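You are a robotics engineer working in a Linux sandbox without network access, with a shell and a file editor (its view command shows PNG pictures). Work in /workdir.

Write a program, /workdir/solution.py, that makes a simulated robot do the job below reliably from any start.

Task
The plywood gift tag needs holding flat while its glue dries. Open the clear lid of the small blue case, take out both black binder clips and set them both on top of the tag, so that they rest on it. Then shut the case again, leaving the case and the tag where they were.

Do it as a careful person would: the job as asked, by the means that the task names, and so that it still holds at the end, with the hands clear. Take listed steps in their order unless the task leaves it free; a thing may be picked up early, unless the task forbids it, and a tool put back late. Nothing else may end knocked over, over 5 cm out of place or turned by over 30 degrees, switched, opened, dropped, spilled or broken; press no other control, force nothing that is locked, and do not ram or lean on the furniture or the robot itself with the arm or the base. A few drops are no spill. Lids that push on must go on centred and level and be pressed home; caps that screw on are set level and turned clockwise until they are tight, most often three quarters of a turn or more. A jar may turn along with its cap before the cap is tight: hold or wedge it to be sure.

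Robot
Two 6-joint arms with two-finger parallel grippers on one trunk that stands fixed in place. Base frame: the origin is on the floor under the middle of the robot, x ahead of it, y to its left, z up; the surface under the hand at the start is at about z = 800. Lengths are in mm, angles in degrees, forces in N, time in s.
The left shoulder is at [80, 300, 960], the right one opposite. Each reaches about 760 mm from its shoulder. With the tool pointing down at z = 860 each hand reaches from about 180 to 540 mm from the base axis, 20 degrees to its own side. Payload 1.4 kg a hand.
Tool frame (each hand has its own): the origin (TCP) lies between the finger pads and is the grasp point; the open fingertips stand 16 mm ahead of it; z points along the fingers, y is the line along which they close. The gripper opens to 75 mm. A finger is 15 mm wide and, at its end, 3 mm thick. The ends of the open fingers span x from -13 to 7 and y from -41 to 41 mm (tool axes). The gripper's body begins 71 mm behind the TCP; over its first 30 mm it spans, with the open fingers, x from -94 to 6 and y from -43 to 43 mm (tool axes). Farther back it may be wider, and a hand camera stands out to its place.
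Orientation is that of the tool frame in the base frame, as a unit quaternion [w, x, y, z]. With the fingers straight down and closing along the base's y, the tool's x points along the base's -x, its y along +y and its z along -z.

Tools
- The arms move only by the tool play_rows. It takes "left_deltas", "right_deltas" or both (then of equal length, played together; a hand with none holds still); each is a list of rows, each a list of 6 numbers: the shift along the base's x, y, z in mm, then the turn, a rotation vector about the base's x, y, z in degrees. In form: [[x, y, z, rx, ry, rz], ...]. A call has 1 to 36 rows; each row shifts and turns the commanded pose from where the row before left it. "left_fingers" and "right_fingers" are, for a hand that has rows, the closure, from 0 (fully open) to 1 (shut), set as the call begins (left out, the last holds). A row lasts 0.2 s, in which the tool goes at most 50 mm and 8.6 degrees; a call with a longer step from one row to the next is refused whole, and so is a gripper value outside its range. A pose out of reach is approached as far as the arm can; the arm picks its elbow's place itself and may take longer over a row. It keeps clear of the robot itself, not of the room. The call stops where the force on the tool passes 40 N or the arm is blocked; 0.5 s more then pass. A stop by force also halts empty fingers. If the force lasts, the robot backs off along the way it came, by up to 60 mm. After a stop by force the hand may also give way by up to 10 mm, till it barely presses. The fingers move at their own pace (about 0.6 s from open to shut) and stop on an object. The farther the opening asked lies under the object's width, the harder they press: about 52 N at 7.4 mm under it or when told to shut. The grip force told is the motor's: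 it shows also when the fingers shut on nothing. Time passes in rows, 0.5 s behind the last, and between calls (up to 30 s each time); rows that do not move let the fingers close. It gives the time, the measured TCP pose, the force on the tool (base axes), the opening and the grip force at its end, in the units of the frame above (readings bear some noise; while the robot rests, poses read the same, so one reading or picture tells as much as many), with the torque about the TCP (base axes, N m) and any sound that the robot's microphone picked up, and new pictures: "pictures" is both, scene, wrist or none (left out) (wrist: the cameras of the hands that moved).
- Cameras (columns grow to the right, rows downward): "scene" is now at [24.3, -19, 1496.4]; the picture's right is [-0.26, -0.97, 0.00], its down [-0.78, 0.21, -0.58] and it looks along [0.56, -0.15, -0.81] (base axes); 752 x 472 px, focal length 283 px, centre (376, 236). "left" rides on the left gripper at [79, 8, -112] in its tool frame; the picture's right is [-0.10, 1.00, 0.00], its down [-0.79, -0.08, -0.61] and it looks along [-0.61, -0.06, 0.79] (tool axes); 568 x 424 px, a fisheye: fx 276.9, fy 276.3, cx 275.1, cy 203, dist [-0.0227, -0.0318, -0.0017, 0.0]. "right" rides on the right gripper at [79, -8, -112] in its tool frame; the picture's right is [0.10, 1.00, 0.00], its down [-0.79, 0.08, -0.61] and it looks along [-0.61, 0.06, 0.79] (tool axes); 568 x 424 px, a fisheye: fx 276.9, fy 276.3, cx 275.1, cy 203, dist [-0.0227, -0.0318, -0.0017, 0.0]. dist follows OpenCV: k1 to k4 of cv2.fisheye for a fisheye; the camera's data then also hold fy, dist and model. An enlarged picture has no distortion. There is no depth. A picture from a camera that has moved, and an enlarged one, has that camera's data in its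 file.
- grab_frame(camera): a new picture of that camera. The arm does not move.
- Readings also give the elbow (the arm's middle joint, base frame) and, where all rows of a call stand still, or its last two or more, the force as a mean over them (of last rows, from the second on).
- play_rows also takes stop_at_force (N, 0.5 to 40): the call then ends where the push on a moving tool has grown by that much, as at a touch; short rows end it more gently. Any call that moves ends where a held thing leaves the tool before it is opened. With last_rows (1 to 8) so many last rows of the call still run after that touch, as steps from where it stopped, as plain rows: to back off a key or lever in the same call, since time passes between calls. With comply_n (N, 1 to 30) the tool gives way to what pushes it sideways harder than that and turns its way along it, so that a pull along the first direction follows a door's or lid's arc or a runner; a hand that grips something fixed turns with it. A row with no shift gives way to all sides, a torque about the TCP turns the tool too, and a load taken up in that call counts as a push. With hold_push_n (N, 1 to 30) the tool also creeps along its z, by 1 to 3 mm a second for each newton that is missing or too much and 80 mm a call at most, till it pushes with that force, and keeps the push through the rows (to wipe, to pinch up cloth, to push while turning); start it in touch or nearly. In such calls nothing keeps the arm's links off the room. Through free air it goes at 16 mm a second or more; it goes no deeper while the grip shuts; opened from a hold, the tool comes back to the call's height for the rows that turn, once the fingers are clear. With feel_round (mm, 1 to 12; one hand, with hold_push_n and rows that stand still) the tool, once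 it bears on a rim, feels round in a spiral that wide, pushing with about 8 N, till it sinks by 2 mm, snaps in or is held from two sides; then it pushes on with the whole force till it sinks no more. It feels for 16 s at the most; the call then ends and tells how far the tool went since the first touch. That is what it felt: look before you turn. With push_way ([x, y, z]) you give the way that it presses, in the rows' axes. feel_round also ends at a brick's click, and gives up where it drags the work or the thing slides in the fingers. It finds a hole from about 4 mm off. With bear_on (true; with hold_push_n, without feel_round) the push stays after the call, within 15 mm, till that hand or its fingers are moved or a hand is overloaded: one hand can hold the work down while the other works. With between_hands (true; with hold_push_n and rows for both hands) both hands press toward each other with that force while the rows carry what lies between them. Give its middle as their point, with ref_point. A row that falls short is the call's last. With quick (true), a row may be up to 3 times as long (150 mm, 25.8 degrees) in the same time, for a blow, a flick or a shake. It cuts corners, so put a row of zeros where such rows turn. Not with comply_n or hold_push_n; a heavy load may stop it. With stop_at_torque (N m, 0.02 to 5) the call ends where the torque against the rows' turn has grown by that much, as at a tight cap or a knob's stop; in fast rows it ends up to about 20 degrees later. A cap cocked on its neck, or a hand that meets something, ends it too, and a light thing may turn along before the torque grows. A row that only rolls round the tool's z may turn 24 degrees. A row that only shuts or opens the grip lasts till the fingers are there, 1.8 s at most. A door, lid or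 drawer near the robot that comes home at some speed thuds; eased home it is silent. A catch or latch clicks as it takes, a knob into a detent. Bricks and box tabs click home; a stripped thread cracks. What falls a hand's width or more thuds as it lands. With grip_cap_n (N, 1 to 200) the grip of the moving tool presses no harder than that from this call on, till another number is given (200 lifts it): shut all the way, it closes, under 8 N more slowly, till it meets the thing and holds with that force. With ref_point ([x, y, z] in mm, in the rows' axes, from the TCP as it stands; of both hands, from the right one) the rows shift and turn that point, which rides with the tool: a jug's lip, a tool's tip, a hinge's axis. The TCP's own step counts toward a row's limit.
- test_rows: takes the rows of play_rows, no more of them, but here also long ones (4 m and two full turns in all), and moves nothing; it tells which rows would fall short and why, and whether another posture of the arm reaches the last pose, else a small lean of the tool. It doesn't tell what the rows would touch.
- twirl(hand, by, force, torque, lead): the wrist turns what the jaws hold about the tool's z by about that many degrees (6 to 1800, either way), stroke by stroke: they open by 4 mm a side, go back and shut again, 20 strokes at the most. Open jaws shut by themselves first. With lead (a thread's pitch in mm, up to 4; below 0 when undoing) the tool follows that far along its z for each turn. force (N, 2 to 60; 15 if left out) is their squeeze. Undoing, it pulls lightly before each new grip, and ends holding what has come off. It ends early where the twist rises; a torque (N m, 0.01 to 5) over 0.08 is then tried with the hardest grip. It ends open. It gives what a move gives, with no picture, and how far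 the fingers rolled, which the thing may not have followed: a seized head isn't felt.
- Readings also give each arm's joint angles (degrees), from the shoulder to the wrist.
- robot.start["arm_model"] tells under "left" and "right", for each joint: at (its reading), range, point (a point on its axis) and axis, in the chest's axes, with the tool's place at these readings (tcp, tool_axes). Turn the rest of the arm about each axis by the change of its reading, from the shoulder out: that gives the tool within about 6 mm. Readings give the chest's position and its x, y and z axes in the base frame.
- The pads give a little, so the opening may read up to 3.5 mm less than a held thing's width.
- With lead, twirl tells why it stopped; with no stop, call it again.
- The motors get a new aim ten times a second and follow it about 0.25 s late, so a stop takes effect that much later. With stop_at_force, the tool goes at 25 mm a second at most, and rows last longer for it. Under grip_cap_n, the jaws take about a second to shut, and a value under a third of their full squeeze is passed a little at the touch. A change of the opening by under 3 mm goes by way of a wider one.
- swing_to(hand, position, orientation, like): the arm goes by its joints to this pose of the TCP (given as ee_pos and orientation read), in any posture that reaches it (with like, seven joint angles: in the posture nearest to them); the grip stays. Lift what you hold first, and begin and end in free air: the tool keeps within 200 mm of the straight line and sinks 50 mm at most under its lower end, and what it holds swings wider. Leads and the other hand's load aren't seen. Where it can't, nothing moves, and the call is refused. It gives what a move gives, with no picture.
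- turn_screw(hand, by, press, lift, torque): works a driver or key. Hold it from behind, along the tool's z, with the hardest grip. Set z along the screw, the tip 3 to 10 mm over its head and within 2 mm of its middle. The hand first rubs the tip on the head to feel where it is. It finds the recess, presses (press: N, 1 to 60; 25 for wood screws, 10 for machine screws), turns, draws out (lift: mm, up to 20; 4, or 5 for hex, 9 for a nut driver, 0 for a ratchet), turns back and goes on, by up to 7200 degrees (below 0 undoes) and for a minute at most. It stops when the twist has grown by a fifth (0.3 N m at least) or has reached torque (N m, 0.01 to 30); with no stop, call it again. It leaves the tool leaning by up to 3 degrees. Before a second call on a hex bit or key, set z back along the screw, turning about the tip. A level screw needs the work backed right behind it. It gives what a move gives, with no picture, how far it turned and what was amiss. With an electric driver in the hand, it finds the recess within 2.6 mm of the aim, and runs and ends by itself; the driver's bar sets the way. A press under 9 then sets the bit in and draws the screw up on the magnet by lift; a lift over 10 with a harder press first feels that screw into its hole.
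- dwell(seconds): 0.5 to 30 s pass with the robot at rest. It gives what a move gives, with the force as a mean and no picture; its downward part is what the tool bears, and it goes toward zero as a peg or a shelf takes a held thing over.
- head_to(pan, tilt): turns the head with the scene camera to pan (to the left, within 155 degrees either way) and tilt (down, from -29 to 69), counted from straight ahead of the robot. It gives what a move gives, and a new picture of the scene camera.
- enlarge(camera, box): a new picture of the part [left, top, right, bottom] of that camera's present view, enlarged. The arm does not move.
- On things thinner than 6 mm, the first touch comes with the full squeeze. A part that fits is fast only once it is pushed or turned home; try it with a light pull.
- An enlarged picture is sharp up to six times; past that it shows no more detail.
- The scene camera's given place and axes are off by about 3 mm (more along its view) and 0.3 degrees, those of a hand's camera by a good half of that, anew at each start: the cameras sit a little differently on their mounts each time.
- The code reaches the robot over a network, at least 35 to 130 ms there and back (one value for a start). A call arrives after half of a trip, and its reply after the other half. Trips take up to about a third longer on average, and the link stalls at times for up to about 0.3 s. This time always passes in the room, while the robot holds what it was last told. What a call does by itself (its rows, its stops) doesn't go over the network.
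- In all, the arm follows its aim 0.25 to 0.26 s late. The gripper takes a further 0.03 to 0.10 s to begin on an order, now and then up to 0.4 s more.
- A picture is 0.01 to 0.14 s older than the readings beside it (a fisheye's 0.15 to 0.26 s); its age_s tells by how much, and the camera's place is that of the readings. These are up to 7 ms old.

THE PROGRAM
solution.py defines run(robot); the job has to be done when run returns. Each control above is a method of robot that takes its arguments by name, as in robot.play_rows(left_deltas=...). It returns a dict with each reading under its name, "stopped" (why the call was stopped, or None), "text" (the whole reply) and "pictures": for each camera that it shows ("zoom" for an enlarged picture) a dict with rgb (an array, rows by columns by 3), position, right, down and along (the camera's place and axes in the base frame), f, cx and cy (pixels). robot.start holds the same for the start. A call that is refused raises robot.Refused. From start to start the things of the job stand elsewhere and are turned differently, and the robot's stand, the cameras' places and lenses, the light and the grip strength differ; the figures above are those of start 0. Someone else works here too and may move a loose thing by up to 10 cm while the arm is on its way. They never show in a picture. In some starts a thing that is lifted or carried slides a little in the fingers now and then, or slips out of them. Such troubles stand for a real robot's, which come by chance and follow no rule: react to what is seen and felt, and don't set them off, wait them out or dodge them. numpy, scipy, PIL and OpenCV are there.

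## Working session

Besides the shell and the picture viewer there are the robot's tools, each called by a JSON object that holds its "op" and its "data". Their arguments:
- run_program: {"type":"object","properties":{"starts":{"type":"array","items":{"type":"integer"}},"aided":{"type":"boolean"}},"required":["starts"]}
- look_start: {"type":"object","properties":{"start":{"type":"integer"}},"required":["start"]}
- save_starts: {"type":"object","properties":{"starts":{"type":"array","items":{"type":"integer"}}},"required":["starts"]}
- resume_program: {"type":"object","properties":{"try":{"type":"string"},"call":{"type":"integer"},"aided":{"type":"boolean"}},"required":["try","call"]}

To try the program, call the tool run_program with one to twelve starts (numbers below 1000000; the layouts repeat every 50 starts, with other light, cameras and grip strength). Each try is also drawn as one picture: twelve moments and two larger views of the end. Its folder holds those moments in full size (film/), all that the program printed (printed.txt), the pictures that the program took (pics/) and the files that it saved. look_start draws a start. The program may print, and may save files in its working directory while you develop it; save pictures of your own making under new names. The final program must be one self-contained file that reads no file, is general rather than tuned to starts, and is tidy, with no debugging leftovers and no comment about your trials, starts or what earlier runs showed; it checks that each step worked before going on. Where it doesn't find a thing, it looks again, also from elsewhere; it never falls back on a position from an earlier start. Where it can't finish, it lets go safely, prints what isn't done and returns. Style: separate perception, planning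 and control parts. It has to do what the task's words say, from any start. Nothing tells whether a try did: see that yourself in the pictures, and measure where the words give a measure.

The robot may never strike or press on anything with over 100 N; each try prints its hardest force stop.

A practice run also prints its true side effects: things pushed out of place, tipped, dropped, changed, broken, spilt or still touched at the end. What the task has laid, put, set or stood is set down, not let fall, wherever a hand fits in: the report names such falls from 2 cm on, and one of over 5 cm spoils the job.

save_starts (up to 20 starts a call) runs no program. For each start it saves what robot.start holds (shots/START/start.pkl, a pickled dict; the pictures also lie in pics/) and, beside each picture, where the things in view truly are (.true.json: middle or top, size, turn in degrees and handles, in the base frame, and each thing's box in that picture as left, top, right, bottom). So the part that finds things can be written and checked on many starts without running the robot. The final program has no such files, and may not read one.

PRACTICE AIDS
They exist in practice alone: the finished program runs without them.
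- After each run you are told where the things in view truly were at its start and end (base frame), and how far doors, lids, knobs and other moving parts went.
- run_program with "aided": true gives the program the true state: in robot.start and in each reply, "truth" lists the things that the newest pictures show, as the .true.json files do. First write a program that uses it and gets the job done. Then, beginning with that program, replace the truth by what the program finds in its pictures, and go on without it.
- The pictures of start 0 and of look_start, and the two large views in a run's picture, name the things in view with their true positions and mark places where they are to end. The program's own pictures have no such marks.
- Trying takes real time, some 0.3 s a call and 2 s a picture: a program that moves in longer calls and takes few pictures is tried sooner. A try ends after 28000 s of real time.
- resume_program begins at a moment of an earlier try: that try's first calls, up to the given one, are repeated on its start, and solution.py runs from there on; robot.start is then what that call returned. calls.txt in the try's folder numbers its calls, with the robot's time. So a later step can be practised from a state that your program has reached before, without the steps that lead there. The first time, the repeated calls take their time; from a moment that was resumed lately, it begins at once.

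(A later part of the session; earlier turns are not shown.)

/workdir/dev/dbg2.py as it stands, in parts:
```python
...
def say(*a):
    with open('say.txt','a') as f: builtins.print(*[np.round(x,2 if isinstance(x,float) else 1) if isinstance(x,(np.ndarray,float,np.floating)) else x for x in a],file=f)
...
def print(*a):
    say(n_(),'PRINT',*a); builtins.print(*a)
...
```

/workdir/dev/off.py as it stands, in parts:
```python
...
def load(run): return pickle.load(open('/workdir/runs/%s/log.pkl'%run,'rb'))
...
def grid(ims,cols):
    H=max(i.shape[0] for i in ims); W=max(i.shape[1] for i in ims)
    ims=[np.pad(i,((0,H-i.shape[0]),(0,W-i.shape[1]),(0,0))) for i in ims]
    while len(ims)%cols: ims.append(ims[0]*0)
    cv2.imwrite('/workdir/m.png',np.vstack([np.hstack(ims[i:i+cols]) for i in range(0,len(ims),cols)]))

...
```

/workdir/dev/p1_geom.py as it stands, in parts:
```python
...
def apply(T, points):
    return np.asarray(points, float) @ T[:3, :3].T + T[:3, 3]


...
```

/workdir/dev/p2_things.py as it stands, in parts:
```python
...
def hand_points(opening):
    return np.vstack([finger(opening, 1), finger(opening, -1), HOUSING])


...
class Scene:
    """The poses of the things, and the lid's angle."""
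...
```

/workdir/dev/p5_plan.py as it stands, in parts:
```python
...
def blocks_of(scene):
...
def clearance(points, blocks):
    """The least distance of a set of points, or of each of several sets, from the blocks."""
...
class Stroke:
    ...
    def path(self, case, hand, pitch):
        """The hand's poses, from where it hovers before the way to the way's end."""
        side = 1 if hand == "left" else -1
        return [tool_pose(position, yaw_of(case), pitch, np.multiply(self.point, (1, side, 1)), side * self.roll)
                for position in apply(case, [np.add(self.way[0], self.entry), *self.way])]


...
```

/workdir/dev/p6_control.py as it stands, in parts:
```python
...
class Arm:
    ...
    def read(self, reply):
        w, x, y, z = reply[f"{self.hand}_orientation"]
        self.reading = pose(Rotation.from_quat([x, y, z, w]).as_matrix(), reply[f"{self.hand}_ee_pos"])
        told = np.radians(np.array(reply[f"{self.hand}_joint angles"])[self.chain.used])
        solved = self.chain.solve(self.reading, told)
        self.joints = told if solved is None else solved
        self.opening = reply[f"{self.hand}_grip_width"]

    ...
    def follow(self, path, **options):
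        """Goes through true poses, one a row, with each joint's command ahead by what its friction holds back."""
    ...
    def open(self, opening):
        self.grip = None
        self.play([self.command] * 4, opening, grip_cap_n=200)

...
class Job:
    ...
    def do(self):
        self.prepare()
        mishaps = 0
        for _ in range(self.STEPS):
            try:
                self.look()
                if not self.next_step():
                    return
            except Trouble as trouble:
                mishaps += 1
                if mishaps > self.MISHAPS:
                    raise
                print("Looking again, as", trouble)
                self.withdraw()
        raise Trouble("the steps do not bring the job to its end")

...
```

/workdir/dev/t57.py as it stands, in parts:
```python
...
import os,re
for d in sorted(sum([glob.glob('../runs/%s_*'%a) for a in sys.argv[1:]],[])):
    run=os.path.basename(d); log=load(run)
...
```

```bash
cd /workdir; python3 dev/sm.py 030 | cut -c1-330 | sed 's/Looking again, as//g; s/Done: both.*//'; cat > dev/t60.py <<'E'
exec(open('/workdir/dev/off.py').read())
for run in sys.argv[1:]:
    log=load(run); last=None; print(run)
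    for i,(n,k,r) in enumerate(log):
        tr=r.get('truth') or []
        c=[t for t in tr if t['name']=='clip case']; l=[t for t in tr if t['name']=='clip case lid']
        if c:
            now=(c[0]['centre'][:2],c[0]['yaw'],[v for kk,v in l[0].items() if 'turn' in kk or 'angle' in kk or kk=='at'] if l else None,[(t['centre'],t['yaw']) for t in tr if t['name']=='binder clip'])
            if now!=last: print('  #%d'%i,n,now)
            last=now
E
python3 dev/t60.py 030_start79 030_start103 | cut -c1-200
```

```text
030_start103 l60:0>105 [L20/0 r2.9 y0 relay] [L35/0 r38.6 y-10 s5.6] <#44 t91  the clip is not where it was> [R25/0 r119.3 y100 s6.0] [L25/0 r6.2 y10 s8.4] l30:0>72 l30:0>0 <#104 heard: thud> <#108 t252 
    min: loc 138.00 0.49 case 0.61 clip 0.05 tag 0.83 | scene tag 0.85 clip2 - clip3max 0.00 | settle max 1.7
030_start110 l60:0>105 [R30/0 r1.4 y4 s6.0] [L30/0 r3.9 y-20 relay] [R25/0 r26.9 y4 s8.2] l55:0>72 l40:0>0 <#91 heard: thud> <#96 t233 
    min: loc 39.00 0.44 case 0.60 clip 0.42 tag 0.81 | scene tag 0.83 clip2 - clip3max 0.00 | settle max 1.4
030_start14 l60:0>105 [L25/0 r1.9 y0 relay] [R20/0 r35.5 y67 s6.9] [L30/0 r3.7 y-72 s5.2] l50:0>72 l35:0>0 <#105 t230 
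    min: loc 46.00 0.40 case 0.59 clip 0.39 tag 0.68 | scene tag 0.72 clip2 - clip3max 0.00 | settle max 1.9
030_start62 l60:0>105 [R20/0 r3.0 y25 s6.9] [L25/0 r5.4 y-24 s6.7] l30:0>72 l30:0>0 <#90 t201 
    min: loc 139.00 0.50 case 0.65 clip 0.53 tag 0.84 | scene tag 0.83 clip2 - clip3max 0.00 | settle max 1.5
030_start72 l60:0>105 [L20/0 r3.0 y0 relay] [L25/0 r33.1 y-34 s7.4] [L25/0 r6.1 y-33 s7.4] l35:0>72 l30:0>0 <#102 heard: thud> <#106 t248 
    min: loc 110.00 0.48 case 0.60 clip 0.55 tag 0.66 | scene tag 0.85 clip2 - clip3max 0.00 | settle max 1.5
030_start75 l60:0>105 [L20/0 r2.5 y-16 s6.9] [L20/0 r7.6 y-56 s6.7] l30:0>72 l30:0>0 <#76 t173 
    min: loc 109.00 0.42 case 0.63 clip 0.54 tag 0.75 | scene tag 0.79 clip2 - clip3max 0.00 | settle max 1.1
030_start79 l60:0>105 [L20/0 r2.9 y-40 s6.9] [L20/0 r7.4 y-30 s7.4] sag3.0(0.59) l40:0>72 l30:0>0 <#86 t197 
    min: loc 81.00 0.43 case 0.64 clip 0.53 tag 0.61 | scene tag 0.88 clip2 - clip3max 0.00 | settle max 1.4
030_start8 l60:0>105 [L20/0 r3.3 y0 relay] [R35/0 r20.2 y67 s6.9] sag8.7(0.72) sag8.7(0.57) sag8.2(0.68) [L25/0 r5.9 y-73 s7.1] l45:0>72 l30:0>0 <#104 t230 
    min: loc 52.00 0.42 case 0.61 clip 0.59 tag -0.01 | scene tag 0.71 clip2 - clip3max 0.00 | settle max 1.5
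030_start79
  #0 start ([485.0, 150.0], -90.0, [], [([485.0, 175.0, 811.0], -85.0), ([485.0, 125.0, 811.0], -85.0)])
  #17 play_rows ([486.0, 150.0], -90.0, [], [([486.0, 175.0, 811.0], -85.0), ([486.0, 125.0, 811.0], -85.0)])
  #18 play_rows ([489.0, 150.0], -90.0, [], [([489.0, 175.0, 811.0], -85.0), ([489.0, 125.0, 811.0], -85.0)])
  #19 play_rows ([490.0, 149.0], -90.0, [], [([490.0, 174.0, 811.0], -84.0), ([490.0, 124.0, 811.0], -85.0)])
  #29 play_rows ([490.0, 149.0], -90.0, [], [([490.0, 174.0, 811.0], -84.0), ([491.0, 122.0, 811.0], -88.0)])
  #30 play_rows ([490.0, 149.0], -90.0, [], [([490.0, 174.0, 811.0], -84.0), ([491.0, 123.0, 850.0], -88.0)])
  #32 play_rows ([490.0, 149.0], -90.0, [], [([490.0, 174.0, 811.0], -84.0), ([411.0, -84.0, 834.0], -130.0)])
  #35 play_rows ([490.0, 149.0], -90.0, [], [([490.0, 174.0, 811.0], -84.0), ([411.0, -85.0, 813.0], -130.0)])
  #36 play_rows ([490.0, 149.0], -90.0, [], [([490.0, 174.0, 811.0], -84.0), ([412.0, -87.0, 811.0], -131.0)])
  #48 play_rows ([493.0, 147.0], -90.0, [], [([492.0, 174.0, 811.0], -84.0), ([412.0, -87.0, 811.0], -131.0)])
  #49 play_rows ([493.0, 147.0], -90.0, [], [([491.0, 173.0, 852.0], -84.0), ([412.0, -87.0, 811.0], -131.0)])
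  #51 play_rows ([493.0, 147.0], -90.0, [], [([380.0, -117.0, 829.0], -121.0), ([412.0, -87.0, 811.0], -131.0)])
  #54 play_rows ([493.0, 147.0], -90.0, [], [([379.0, -118.0, 811.0], -121.0), ([412.0, -87.0, 811.0], -131.0)])
  #56 play_rows ([493.0, 147.0], -90.0, [], [([380.0, -120.0, 811.0], -121.0), ([412.0, -88.0, 811.0], -130.0)])
  #57 play_rows ([493.0, 147.0], -90.0, [], [([379.0, -121.0, 811.0], -119.0), ([412.0, -88.0, 811.0], -130.0)])
  #78 play_rows ([494.0, 147.0], -89.0, [], [([379.0, -121.0, 811.0], -119.0), ([412.0, -88.0, 811.0], -130.0)])
  #80 play_rows ([506.0, 149.0], -89.0, [], [([379.0, -121.0, 811.0], -119.0), ([412.0, -88.0, 811.0], -130.0)])
  #81 play_rows ([494.0, 151.0], -89.0, [], [([379.0, -121.0, 811.0], -119.0), ([412.0, -88.0, 811.0], -130.0)])
  #82 play_rows ([495.0, 150.0], -89.0, [], [([379.0, -121.0, 811.0], -119.0), ([412.0, -88.0, 811.0], -130.0)])
  #83 play_rows ([498.0, 153.0], -89.0, [], [([379.0, -121.0, 811.0], -119.0), ([412.0, -88.0, 811.0], -130.0)])
030_start103
  #0 start ([435.0, 100.0], -90.0, [], [([435.0, 125.0, 811.0], -85.0), ([435.0, 75.0, 811.0], -85.0)])
  #21 play_rows ([435.0, 100.0], -90.0, [], [([435.0, 125.0, 811.0], -84.0), ([435.0, 75.0, 811.0], -85.0)])
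  #29 play_rows ([435.0, 100.0], -90.0, [], [([435.0, 125.0, 811.0], -84.0), ([436.0, 75.0, 811.0], -84.0)])
  #30 play_rows ([435.0, 100.0], -90.0, [], [([435.0, 125.0, 811.0], -84.0), ([435.0, 75.0, 855.0], -84.0)])
  #32 play_rows ([435.0, 100.0], -90.0, [], [([435.0, 125.0, 811.0], -84.0), ([380.0, -21.0, 832.0], -90.0)])
  #35 play_rows ([435.0, 100.0], -90.0, [], [([435.0, 125.0, 811.0], -84.0), ([379.0, -19.0, 812.0], -90.0)])
  #36 play_rows ([435.0, 100.0], -90.0, [], [([435.0, 125.0, 811.0], -84.0), ([379.0, -19.0, 809.0], -90.0)])
  #37 play_rows ([435.0, 100.0], -90.0, [], [([435.0, 125.0, 811.0], -84.0), ([381.0, -20.0, 810.0], -90.0)])
  #38 play_rows ([435.0, 100.0], -90.0, [], [([435.0, 125.0, 811.0], -84.0), ([381.0, -21.0, 808.0], -90.0)])
  #43 play_rows ([435.0, 100.0], -90.0, [], [([435.0, 125.0, 811.0], -84.0), ([359.0, -104.0, 808.0], -90.0)])
  #57 play_rows ([435.0, 100.0], -90.0, [], [([435.0, 125.0, 811.0], -84.0), ([359.0, -104.0, 834.0], -90.0)])
  #59 play_rows ([435.0, 100.0], -90.0, [], [([435.0, 125.0, 811.0], -84.0), ([476.0, -6.0, 834.0], -2.0)])
  #60 play_rows ([435.0, 100.0], -90.0, [], [([435.0, 125.0, 811.0], -84.0), ([489.0, 4.0, 836.0], 10.0)])
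  #63 play_rows ([422.0, 110.0], -94.0, [], [([424.0, 134.0, 812.0], -89.0), ([494.0, 4.0, 817.0], 10.0)])
  #64 play_rows ([422.0, 110.0], -94.0, [], [([424.0, 135.0, 811.0], -89.0), ([492.0, 6.0, 817.0], 10.0)])
  #65 play_rows ([422.0, 110.0], -95.0, [], [([424.0, 135.0, 811.0], -89.0), ([490.0, 4.0, 817.0], 10.0)])
  #66 play_rows ([421.0, 111.0], -94.0, [], [([423.0, 136.0, 811.0], -88.0), ([489.0, 7.0, 811.0], 12.0)])
  #67 play_rows ([421.0, 111.0], -94.0, [], [([423.0, 136.0, 811.0], -88.0), ([489.0, 7.0, 811.0], 10.0)])
  #74 play_rows ([421.0, 111.0], -94.0, [], [([423.0, 135.0, 811.0], -88.0), ([489.0, 7.0, 811.0], 10.0)])
  #75 play_rows ([421.0, 111.0], -94.0, [], [([422.0, 135.0, 854.0], -88.0), ([489.0, 7.0, 811.0], 10.0)])
  #77 play_rows ([421.0, 111.0], -94.0, [], [([454.0, -38.0, 840.0], -80.0), ([489.0, 7.0, 811.0], 10.0)])
  #78 play_rows ([421.0, 111.0], -94.0, [], [([474.0, -37.0, 831.0], -80.0), ([489.0, 7.0, 811.0], 10.0)])
  #81 play_rows ([421.0, 111.0], -94.0, [], [([474.0, -37.0, 814.0], -80.0), ([489.0, 7.0, 811.0], 10.0)])
  #82 play_rows ([421.0, 111.0], -94.0, [], [([475.0, -38.0, 811.0], -80.0), ([489.0, 7.0, 811.0], 10.0)])
  #83 play_rows ([421.0, 111.0], -94.0, [], [([475.0, -39.0, 811.0], -80.0), ([489.0, 7.0, 811.0], 10.0)])
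  #92 play_rows ([420.0, 111.0], -94.0, [], [([475.0, -39.0, 811.0], -80.0), ([489.0, 7.0, 811.0], 10.0)])
  #102 play_rows ([420.0, 112.0], -94.0, [], [([475.0, -39.0, 811.0], -80.0), ([489.0, 7.0, 811.0], 10.0)])
  #103 play_rows ([422.0, 114.0], -93.0, [], [([475.0, -39.0, 811.0], -80.0), ([489.0, 7.0, 811.0], 10.0)])
  #105 play_rows ([424.0, 114.0], -93.0, [], [([475.0, -39.0, 811.0], -80.0), ([489.0, 7.0, 811.0], 10.0)])
```

```bash
cd /workdir; grep -E -A1 "^ *#(4[5-9]|5[0-9]|6[0-8]) " runs/030_start103/say.txt | grep -v "^--" | cut -c1-190 | tail -32; echo; grep -E -A1 "^ *#(7[3-9]|8[0-4]) " runs/030_start79/say.txt | grep -v "^--"| cut -c1-190; sed -n 1,4p runs/030_start79/say.txt | cut -c1-100; ls runs/030_start103/film runs/030_start103/pics | grep png | tr '\n' ' '
```

```text
   #46 t94 follow left 6 to [351.5 -20.1 889.1 179.1] miss [ 0.3 -0.1  0. ] rot [ 0.4  0.4 -0. ] F [-1.7  3.3 -4. ] w 41.0
   #47 t102 follow left 31 to [ 360.  380.  900. -180.] miss [ 1.2 -1.  -1.2] rot [-0.1  0.  -0.1] F [ 0.7 -0.1 -0.5] w 41.0
     find_clips [('[434.6 124.4 802.    5.4]', 0.64), ('[536.4  -1.9 800.  -93.5]', 0.23)]
#48 t102 examine 0.6s case [433.5  99.8 800.   -0. ] lid 108.5 tag [ 477.2  -23.5  800.  -120. ] clips ['[434.6 124.4 802.    5.4]']
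     find_clips [('[ 357.9 -104.7  800.    -0.9]', 0.74), ('[434.7 123.9 802.    5.1]', 0.72), ('[ 624.3 -359.8  800.     1.1]', 0.41), ('[ 549.5 -342.   800.    98.8]', 0.38)]
#50 t102 examine 0.7s case [433.7  99.7 800.   -0. ] lid 108.2 tag [ 477.1  -23.4  800.  -120. ] clips ['[ 357.7 -105.3  800.     0. ]', '[434.6 124.2 802.    5.6]']
#51 t102 plan 1.1s Grip(hand='right', pitch=25, heading=0, sag=0.0) room 119.3 to [486.9   5.6 803.  100. ] slack 6.0 bare 190 spare 7
   #52 t112 follow right 22 to [ 333.4 -105.3  861.5  180. ] miss [ 0.2  0.4 -0.1] rot [-0.  -0.  -0.1] F [ 2.   1.2 -0.1] w 41.0
     locate n=223 share 0.54 shift [-1.8 -3.5 -0.8] [-0.3 -0.   0.2]
   #54 t116 follow right 10 to [ 333.9 -105.5  819.5 -180. ] miss [ 1.1 -0.2  1.6] rot [ 0.2 -0.3 -0.1] F [ 0.6 -0.1  2.2] w 41.0
   #55 t117 settled miss [0.3 0.4 1. ]
   #56 t119 hold 31.3
   #57 t121 follow right 5 to [ 333.9 -105.5  843.5  180. ] miss [-0.  -0.3  0.1] rot [-0.2  0.1  0. ] F [ 0.8  0.1 -2.1] w 31.3
   #57 t121 hold 31.3
     sag 0.0 score 0.60 0.0s
   #60 t131 follow right 22 to [491.1 -18.3 846.5 -80. ] miss [-1.2  1.1 -0.8] rot [0.3 0.  0.3] F [-5.6 -3.5 -0.3] w 31.3
   #60 t131 hold 31.3
     sag 0.0 score 0.48 0.0s
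   #63 t133 follow right 6 to [491.3 -18.6 824.5 -80. ] miss [-3.7 -0.1 -1.8] rot [-0.3  0.7  0.2] F [2.8 1.6 2.1] w 31.3
   #65 t135 settled miss [-0.3 -0.  -1.5]
   #67 t139 follow right 6 to [489.9 -18.9 856.7 -80. ] miss [0.3 1.3 1. ] rot [-0.1 -0.1 -0.2] F [-1.2  0.3 -1.1] w 38.2
   #68 t146 follow right 30 to [ 360. -380.  900. -180.] miss [ 0.9 -1.1 -0.3] rot [-0.3 -0.2 -0.2] F [ 3.3 -0.2  0.2] w 38.2
     find_clips [('[486.4   7.8 803.   99.8]', 0.73), ('[422.3 135.5 802.    1.7]', 0.66), ('[536.3  -2.  800.  -93.1]', 0.23)]

#73 t160 examine 1.5s case [493.9 146.5 800.    0.3] lid 73.5 tag [ 391.5 -103.   800.    49.8] clips ['[ 379.3 -122.4  803.   -27.8]', '[412.7 -89.5 803.  -39.1]']
#73 t160 stroke ('left', 30) 0 -> 0 pinch
   #74 t166 follow left 20 to [ 423.9  146.1  883.9 -179.7] miss [ 0.2  0.2 -0.1] rot [ 0.5  0.4 -0. ] F [ 1.4 -0.1 -0.3] w 48.2
     locate n=210 share 0.61 shift [ 3.3 -0.2  2.6] [-0.1  0.   0.4]
   #76 t172 follow left 16 to [ 504.3  147.2  967.3 -179. ] miss [ 0.8 -0.1  1.8] rot [ 0.3  0.3 -0.3] F [-6.6  1.5 -1.5] w 48.2
     locate n=120 share 0.58 shift [-2.4 -1.5 -1. ] [ 0.  -0.1 -0.2]
   #78 t175 follow left 7 to [ 504.3  147.2  935.3 -179. ] miss [ 1.1 -0.1 -0.9] rot [ 0.3  0.5 -0.1] F [-2.2  0.   1.7] w 48.0
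   #79 t176 settled miss [ 0.9 -0.2 -1. ]
   #80 t179 hold 31.7
   #82 t188 follow left 41 to [ 434.7  145.9  841.3 -179. ] miss [-4.9  0.3 -8.7] rot [ 0.3  1.5 -0.2] F [-0.7  0.7  5.4] w 31.7
   #84 t192 follow left 6 to [ 441.7  144.8  881.5 -178.5] miss [ 0.6 -0.1  2.5] rot [ 0.2  0.3 -0. ] F [ 2.   0.1 -3.1] w 47.7
   #85 t197 follow left 20 to [ 360.  380.  900. -180.] miss [ 0.3 -0.7  1.8] rot [-0.3 -0.  -0.2] F [-4.4 -1.6 -0.1] w 47.7
     mount [  78.7    8.4 -110.8]
   #2 t2 follow left 9 to [ 360.  380.  900. -180.] miss [-2.4  0.6  0.8] rot [-0.1  0.5 -0.1] F [ 4
     mount [  78.    -8.2 -111.8]
   #4 t5 follow right 9 to [ 360. -380.  900.  180.] miss [2.3 0.3 0.5] rot [ 0.1 -0.3  0.2] F [ 2. 
00_0s.png 01_16s.png 02_44s.png 03_59s.png 04_70s.png 05_91s.png 06_119s.png 07_137s.png 08_156s.png 09_184s.png 10_223s.png 11_252s.png 000_left.png 000_right.png 000_scene.png 001_zoom.png 003_zoom.png 005_scene.png 006_zoom.png 007_zoom.png 008_zoom.png 009_zoom.png 010_zoom.png 011_zoom.png 012_zoom.png 015_left.png 018_left.png 028_zoom.png 029_zoom.png 032_left.png 037_zoom.png 040_zoom.png 041_left.png 050_zoom.png 051_zoom.png 054_left.png 059_zoom.png 060_zoom.png 061_zoom.png 062_zoom.png 065_right.png 071_zoom.png 075_zoom.png 076_right.png 085_zoom.png 086_zoom.png 088_left.png 093_zoom.png 097_zoom.png 098_left.png 105_zoom.png 107_left.png 110_left.png 117_zoom.png 120_left.png 122_left.png 131_zoom.png 
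```

```bash
cd /workdir/dev; cat > t61.py <<'E'
exec(open('off.py').read())
log=load('030_start79')
for i in (77,78,79,80,81,82,83,84):
    print(i,[{k:v for k,v in t.items() if k not in('box','size','name')} for t in log[i][2]['truth'] if t['name'].startswith('clip case')])
log=load('030_start103'); notes=pickle.load(open('../runs/030_start103/notes.pkl','rb'))
sc=Scene(**[k for kind,i,k in notes if kind=='examine' and i==50][0]['scene']); sc.clips=sc.clips[1:]
for kind,i,k in notes:
    if kind=='follow' and i in (60,63):
        P=apply(k['pose'],hand_points(32)); B=blocks_of(sc)
        d=clearance(P[:,None],B); j=np.argsort(d)[:3]; print(i,d[j],hand_points(32)[j],P[j])
print([t for t in log[63][2]['truth'] if t['name'].startswith('clip case')])
a=cv2.imread('../runs/030_start103/film/07_137s.png'); H,W=a.shape[:2]; print(a.shape)
b=cv2.imread('../runs/030_start103/pics/076_right.png')
grid([cv2.resize(a[int(H*.2):int(H*.6),int(W*.33):int(W*.7)],None,fx=2.6,fy=2.6,interpolation=cv2.INTER_CUBIC),b],2)
E
python3 t61.py
```

```text
77 [{'centre': [526.0, 148.0, 877.0], 'handles': [[511.0, 147.0, 924.0]], 'moves': 'turns', 'axis': [-0.01, 1.0, 0.0], 'pivot': [540.0, 148.0, 831.0], 'now': 72.4, 'shut_open': [0.0, 120.0]}, {'centre': [493.0, 147.0, 815.0], 'yaw': -90.0, 'tilt': 0, 'foot_top_z': [800.0, 830.0]}]
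78 [{'centre': [527.0, 147.0, 877.0], 'handles': [[512.0, 147.0, 924.0]], 'moves': 'turns', 'axis': [-0.01, 1.0, 0.0], 'pivot': [541.0, 147.0, 831.0], 'now': 72.7, 'shut_open': [0.0, 120.0]}, {'centre': [494.0, 147.0, 815.0], 'yaw': -89.0, 'tilt': 0, 'foot_top_z': [800.0, 830.0]}]
79 [{'centre': [527.0, 147.0, 877.0], 'handles': [[512.0, 147.0, 924.0]], 'moves': 'turns', 'axis': [-0.01, 1.0, 0.0], 'pivot': [541.0, 147.0, 831.0], 'now': 72.7, 'shut_open': [0.0, 120.0]}, {'centre': [494.0, 147.0, 815.0], 'yaw': -89.0, 'tilt': 0, 'foot_top_z': [800.0, 830.0]}]
80 [{'centre': [530.0, 149.0, 873.0], 'handles': [[507.0, 149.0, 917.0]], 'moves': 'turns', 'axis': [-0.02, 1.0, 0.0], 'pivot': [553.0, 150.0, 831.0], 'now': 61.3, 'shut_open': [0.0, 120.0]}, {'centre': [506.0, 149.0, 815.0], 'yaw': -89.0, 'tilt': 0, 'foot_top_z': [800.0, 830.0]}]
81 [{'centre': [492.0, 151.0, 831.0], 'handles': [[443.0, 149.0, 831.0]], 'moves': 'turns', 'axis': [-0.02, 1.0, 0.0], 'pivot': [540.0, 152.0, 831.0], 'now': -0.0, 'shut_open': [0.0, 120.0]}, {'centre': [494.0, 151.0, 815.0], 'yaw': -89.0, 'tilt': 0, 'foot_top_z': [800.0, 830.0]}]
82 [{'centre': [494.0, 150.0, 831.0], 'handles': [[444.0, 149.0, 831.0]], 'moves': 'turns', 'axis': [-0.03, 1.0, 0.0], 'pivot': [541.0, 151.0, 831.0], 'now': -0.0, 'shut_open': [0.0, 120.0]}, {'centre': [495.0, 150.0, 815.0], 'yaw': -89.0, 'tilt': 0, 'foot_top_z': [800.0, 830.0]}]
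83 [{'centre': [497.0, 153.0, 831.0], 'handles': [[447.0, 152.0, 831.0]], 'moves': 'turns', 'axis': [-0.02, 1.0, 0.0], 'pivot': [544.0, 154.0, 831.0], 'now': -0.0, 'shut_open': [0.0, 120.0]}, {'centre': [498.0, 153.0, 815.0], 'yaw': -89.0, 'tilt': 0, 'foot_top_z': [800.0, 830.0]}]
84 [{'centre': [497.0, 153.0, 831.0], 'handles': [[447.0, 152.0, 831.0]], 'moves': 'turns', 'axis': [-0.02, 1.0, 0.0], 'pivot': [544.0, 154.0, 831.0], 'now': -0.0, 'shut_open': [0.0, 120.0]}, {'centre': [498.0, 153.0, 815.0], 'yaw': -89.0, 'tilt': 0, 'foot_top_z': [800.0, 830.0]}]
60 [12.4 13.5 17.7] [[-69.7 -16.  -44. ]
 [-69.7 -34.7 -44. ]
 [-56.9 -30.4 -32. ]] [[500.6  27.6 916.4]
 [519.   30.8 916.4]
 [515.9  23.5 900.1]]
63 [ 4.8 11.9 13. ] [[-85.8 -16.  -59. ]
 [-69.7 -16.  -44. ]
 [-75.6 -16.  -59. ]] [[500.8  35.8 916.4]
 [502.4  27.8 896. ]
 [502.4  26.7 912. ]]
[{'name': 'clip case lid', 'centre': [494.0, 104.0, 872.0], 'handles': [[519.0, 102.0, 914.0]], 'moves': 'turns', 'axis': [0.08, 1.0, 0.0], 'pivot': [469.0, 106.0, 831.0], 'now': 120.0, 'shut_open': [0.0, 120.0]}, {'name': 'clip case', 'centre': [422.0, 110.0, 816.0], 'size': [120.0, 90.0, 30.0], 'yaw': -94.0, 'tilt': 1, 'foot_top_z': [800.0, 832.0]}]
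(400, 640, 3)
```

View /workdir/m.png

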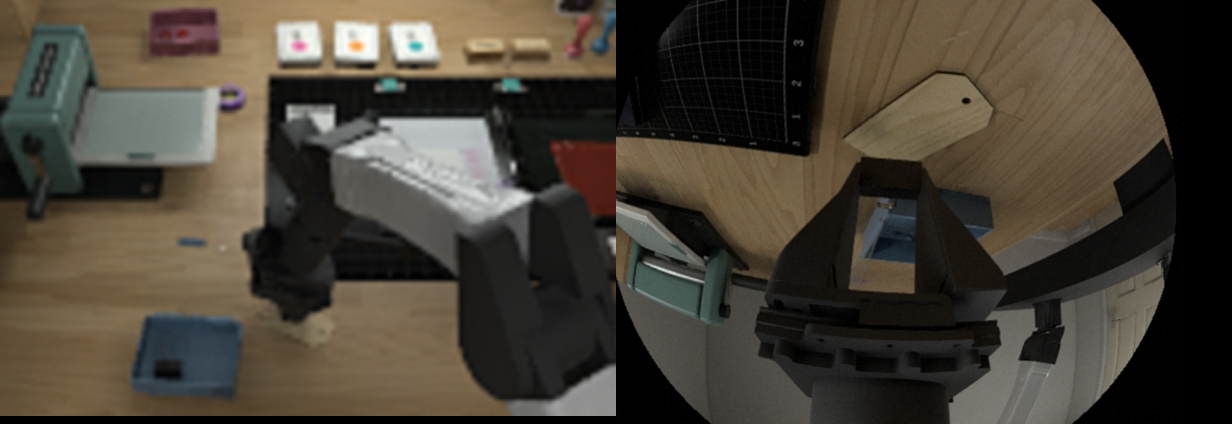

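```bash
cd /workdir/dev; cat > t62.py <<'E'
# case displacement by phase
exec(open('off.py').read())
import os,re
for d in sorted(sum([glob.glob('../runs/%s_*'%a) for a in sys.argv[1:]],[])):
    log=load(os.path.basename(d)); T=open(d+'/say.txt').read()
    st=[int(m) for m in re.findall(r'#(\d+) t\d+ stroke',T)]; pl=[int(m) for m in re.findall(r'#(\d+) t\d+ plan',T)]
    hold=[int(m) for m in re.findall(r'#(\d+) t\d+ hold',T)][-1]; end=[int(m) for m in re.findall(r'#(\d+) t\d+ follow left \d\d+ ',T) if int(m)>hold][0]
    def c(i):
        for n,k,r in log[i::-1]:
            for t in r.get('truth') or []:
                if t['name']=='clip case': return np.array(t['centre'][:2])
    marks=[0,pl[0],st[-2],st[-1],hold-1,hold,end,len(log)-1]
    fo=re.search(r'#%d t\d+ follow.*miss (\[.*?\]).*F (\[.*?\])'%end,T)
    print(d.split('/')[-1].replace('start','').ljust(8),' '.join('%s%3d,%2d'%(n,*(c(b)-c(a))) for n,a,b in zip(('open','| clips','| draw','| down','| pinch','| shut','| off'),marks,marks[1:])),'= %2.0f'%np.linalg.norm(c(len(log)-1)-c(0)),'miss',fo.group(1))
E
python3 t62.py 024 025 030
```

```text
024_19   open  1, 0 | clips  0,-1 | draw  0, 0 | down  0, 0 | pinch  1, 0 | shut  1, 3 | off  2, 1 =  6 miss [-3.   0.9 -3.4]
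024_24   open  0, 0 | clips  0,-1 | draw  0, 0 | down  3,-1 | pinch  0, 2 | shut -1, 3 | off  0,-1 =  3 miss [-1.2 -0.9 -3. ]
024_25   open  2,-1 | clips  1,-2 | draw  0, 0 | down  0, 0 | pinch  0, 0 | shut  2, 3 | off  2, 0 =  7 miss [-1.9 -0.7 -2.9]
024_27   open  1, 0 | clips  1, 1 | draw  0, 0 | down  0, 0 | pinch  0, 0 | shut  3, 4 | off  2,-1 =  8 miss [-2.4 -0.5 -2.3]
024_30   open  0, 0 | clips  0, 0 | draw  0, 0 | down  0, 0 | pinch  1, 0 | shut  1, 3 | off  1, 0 =  4 miss [-1.2 -0.5 -2.1]
024_33   open  1, 0 | clips  0, 0 | draw  0, 0 | down  0, 0 | pinch  0,-1 | shut  2, 3 | off  1, 0 =  4 miss [-2.5  0.1 -3.4]
025_13   open  1, 0 | clips  0, 0 | draw  0, 0 | down  0, 0 | pinch  0, 0 | shut  2, 1 | off  1,-1 =  4 miss [-3.5  1.2 -3.2]
025_2    open  1, 0 | clips  0, 0 | draw  0, 0 | down  0, 0 | pinch  0, 0 | shut  2, 2 | off  1, 1 =  5 miss [-1.7  0.1 -2.9]
025_26   open  1, 0 | clips  0, 0 | draw  0, 0 | down  0, 0 | pinch  0, 0 | shut  1, 1 | off  1, 0 =  3 miss [-1.6  1.4 -2.6]
025_28   open  0, 0 | clips  1,-2 | draw  0, 0 | down  0, 0 | pinch -1, 2 | shut  3, 1 | off  2, 0 =  5 miss [-2.7  0.5 -3.2]
025_29   open  1, 0 | clips  0, 0 | draw  0, 0 | down  0, 0 | pinch  0, 0 | shut  1, 1 | off  1, 0 =  3 miss [-2.   0.6 -2.7]
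025_3    open  1, 0 | clips  0, 0 | draw -1, 0 | down  0, 0 | pinch  3, 0 | shut -2, 1 | off  2, 3 =  5 miss [-3.7  1.3 -4.9]
025_31   open  1, 0 | clips  0,-1 | draw  0, 0 | down  0, 0 | pinch  0, 1 | shut  3, 1 | off  2,-1 =  6 miss [-2.3  0.8 -2.4]
025_32   open  0, 0 | clips  0, 0 | draw  0, 0 | down  0, 0 | pinch  3, 0 | shut -3, 2 | off  0, 0 =  2 miss [-1.9  0.1 -3.9]
025_34   open  0, 0 | clips  0, 0 | draw  0, 0 | down  0, 0 | pinch  1, 0 | shut  1, 2 | off  1, 0 =  4 miss [-0.8 -0.6 -2.3]
025_8    open  1, 0 | clips  0, 0 | draw  0, 0 | down  0, 0 | pinch  0, 0 | shut  3, 3 | off  1,-1 =  5 miss [-2.1  0.4 -2.4]
030_103  open  0, 0 | clips-14,11 | draw -1, 0 | down  0, 0 | pinch  0, 1 | shut  2, 2 | off  2, 0 = 18 miss [-0.9 -0.4 -2.3]
030_110  open  0, 0 | clips  0, 0 | draw  0, 0 | down  0, 0 | pinch  0, 1 | shut  2, 1 | off  2, 0 =  4 miss [-3.2  0.8 -3.5]
030_14   open  2, 0 | clips  0,-1 | draw  0, 0 | down  2, 0 | pinch  0, 1 | shut  0, 2 | off  2, 0 =  6 miss [-2.4  0.2 -3.1]
030_62   open  1, 0 | clips  0,-1 | draw  0, 0 | down  0, 0 | pinch  1, 0 | shut  1, 1 | off  1,-1 =  4 miss [-0.5  1.1 -2.1]
030_72   open  0, 0 | clips  2,-2 | draw  0, 0 | down  0, 1 | pinch  0, 1 | shut  1, 3 | off  1, 0 =  5 miss [-1.9 -1.7 -3. ]
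030_75   open  1, 0 | clips  0, 0 | draw  0, 0 | down  0, 0 | pinch  1, 1 | shut  1, 1 | off  1, 0 =  4 miss [-2.9  0.2 -3. ]
030_79   open  5,-1 | clips  3,-2 | draw  0, 0 | down  1, 0 | pinch 12, 2 | shut-11, 1 | off  3, 3 = 13 miss [-4.9  0.3 -8.7]
030_8    open  1, 0 | clips  0, 0 | draw  0, 0 | down  0, 0 | pinch  0, 1 | shut  5, 2 | off  1, 0 =  8 miss [-3.  -0.7 -2. ]
```

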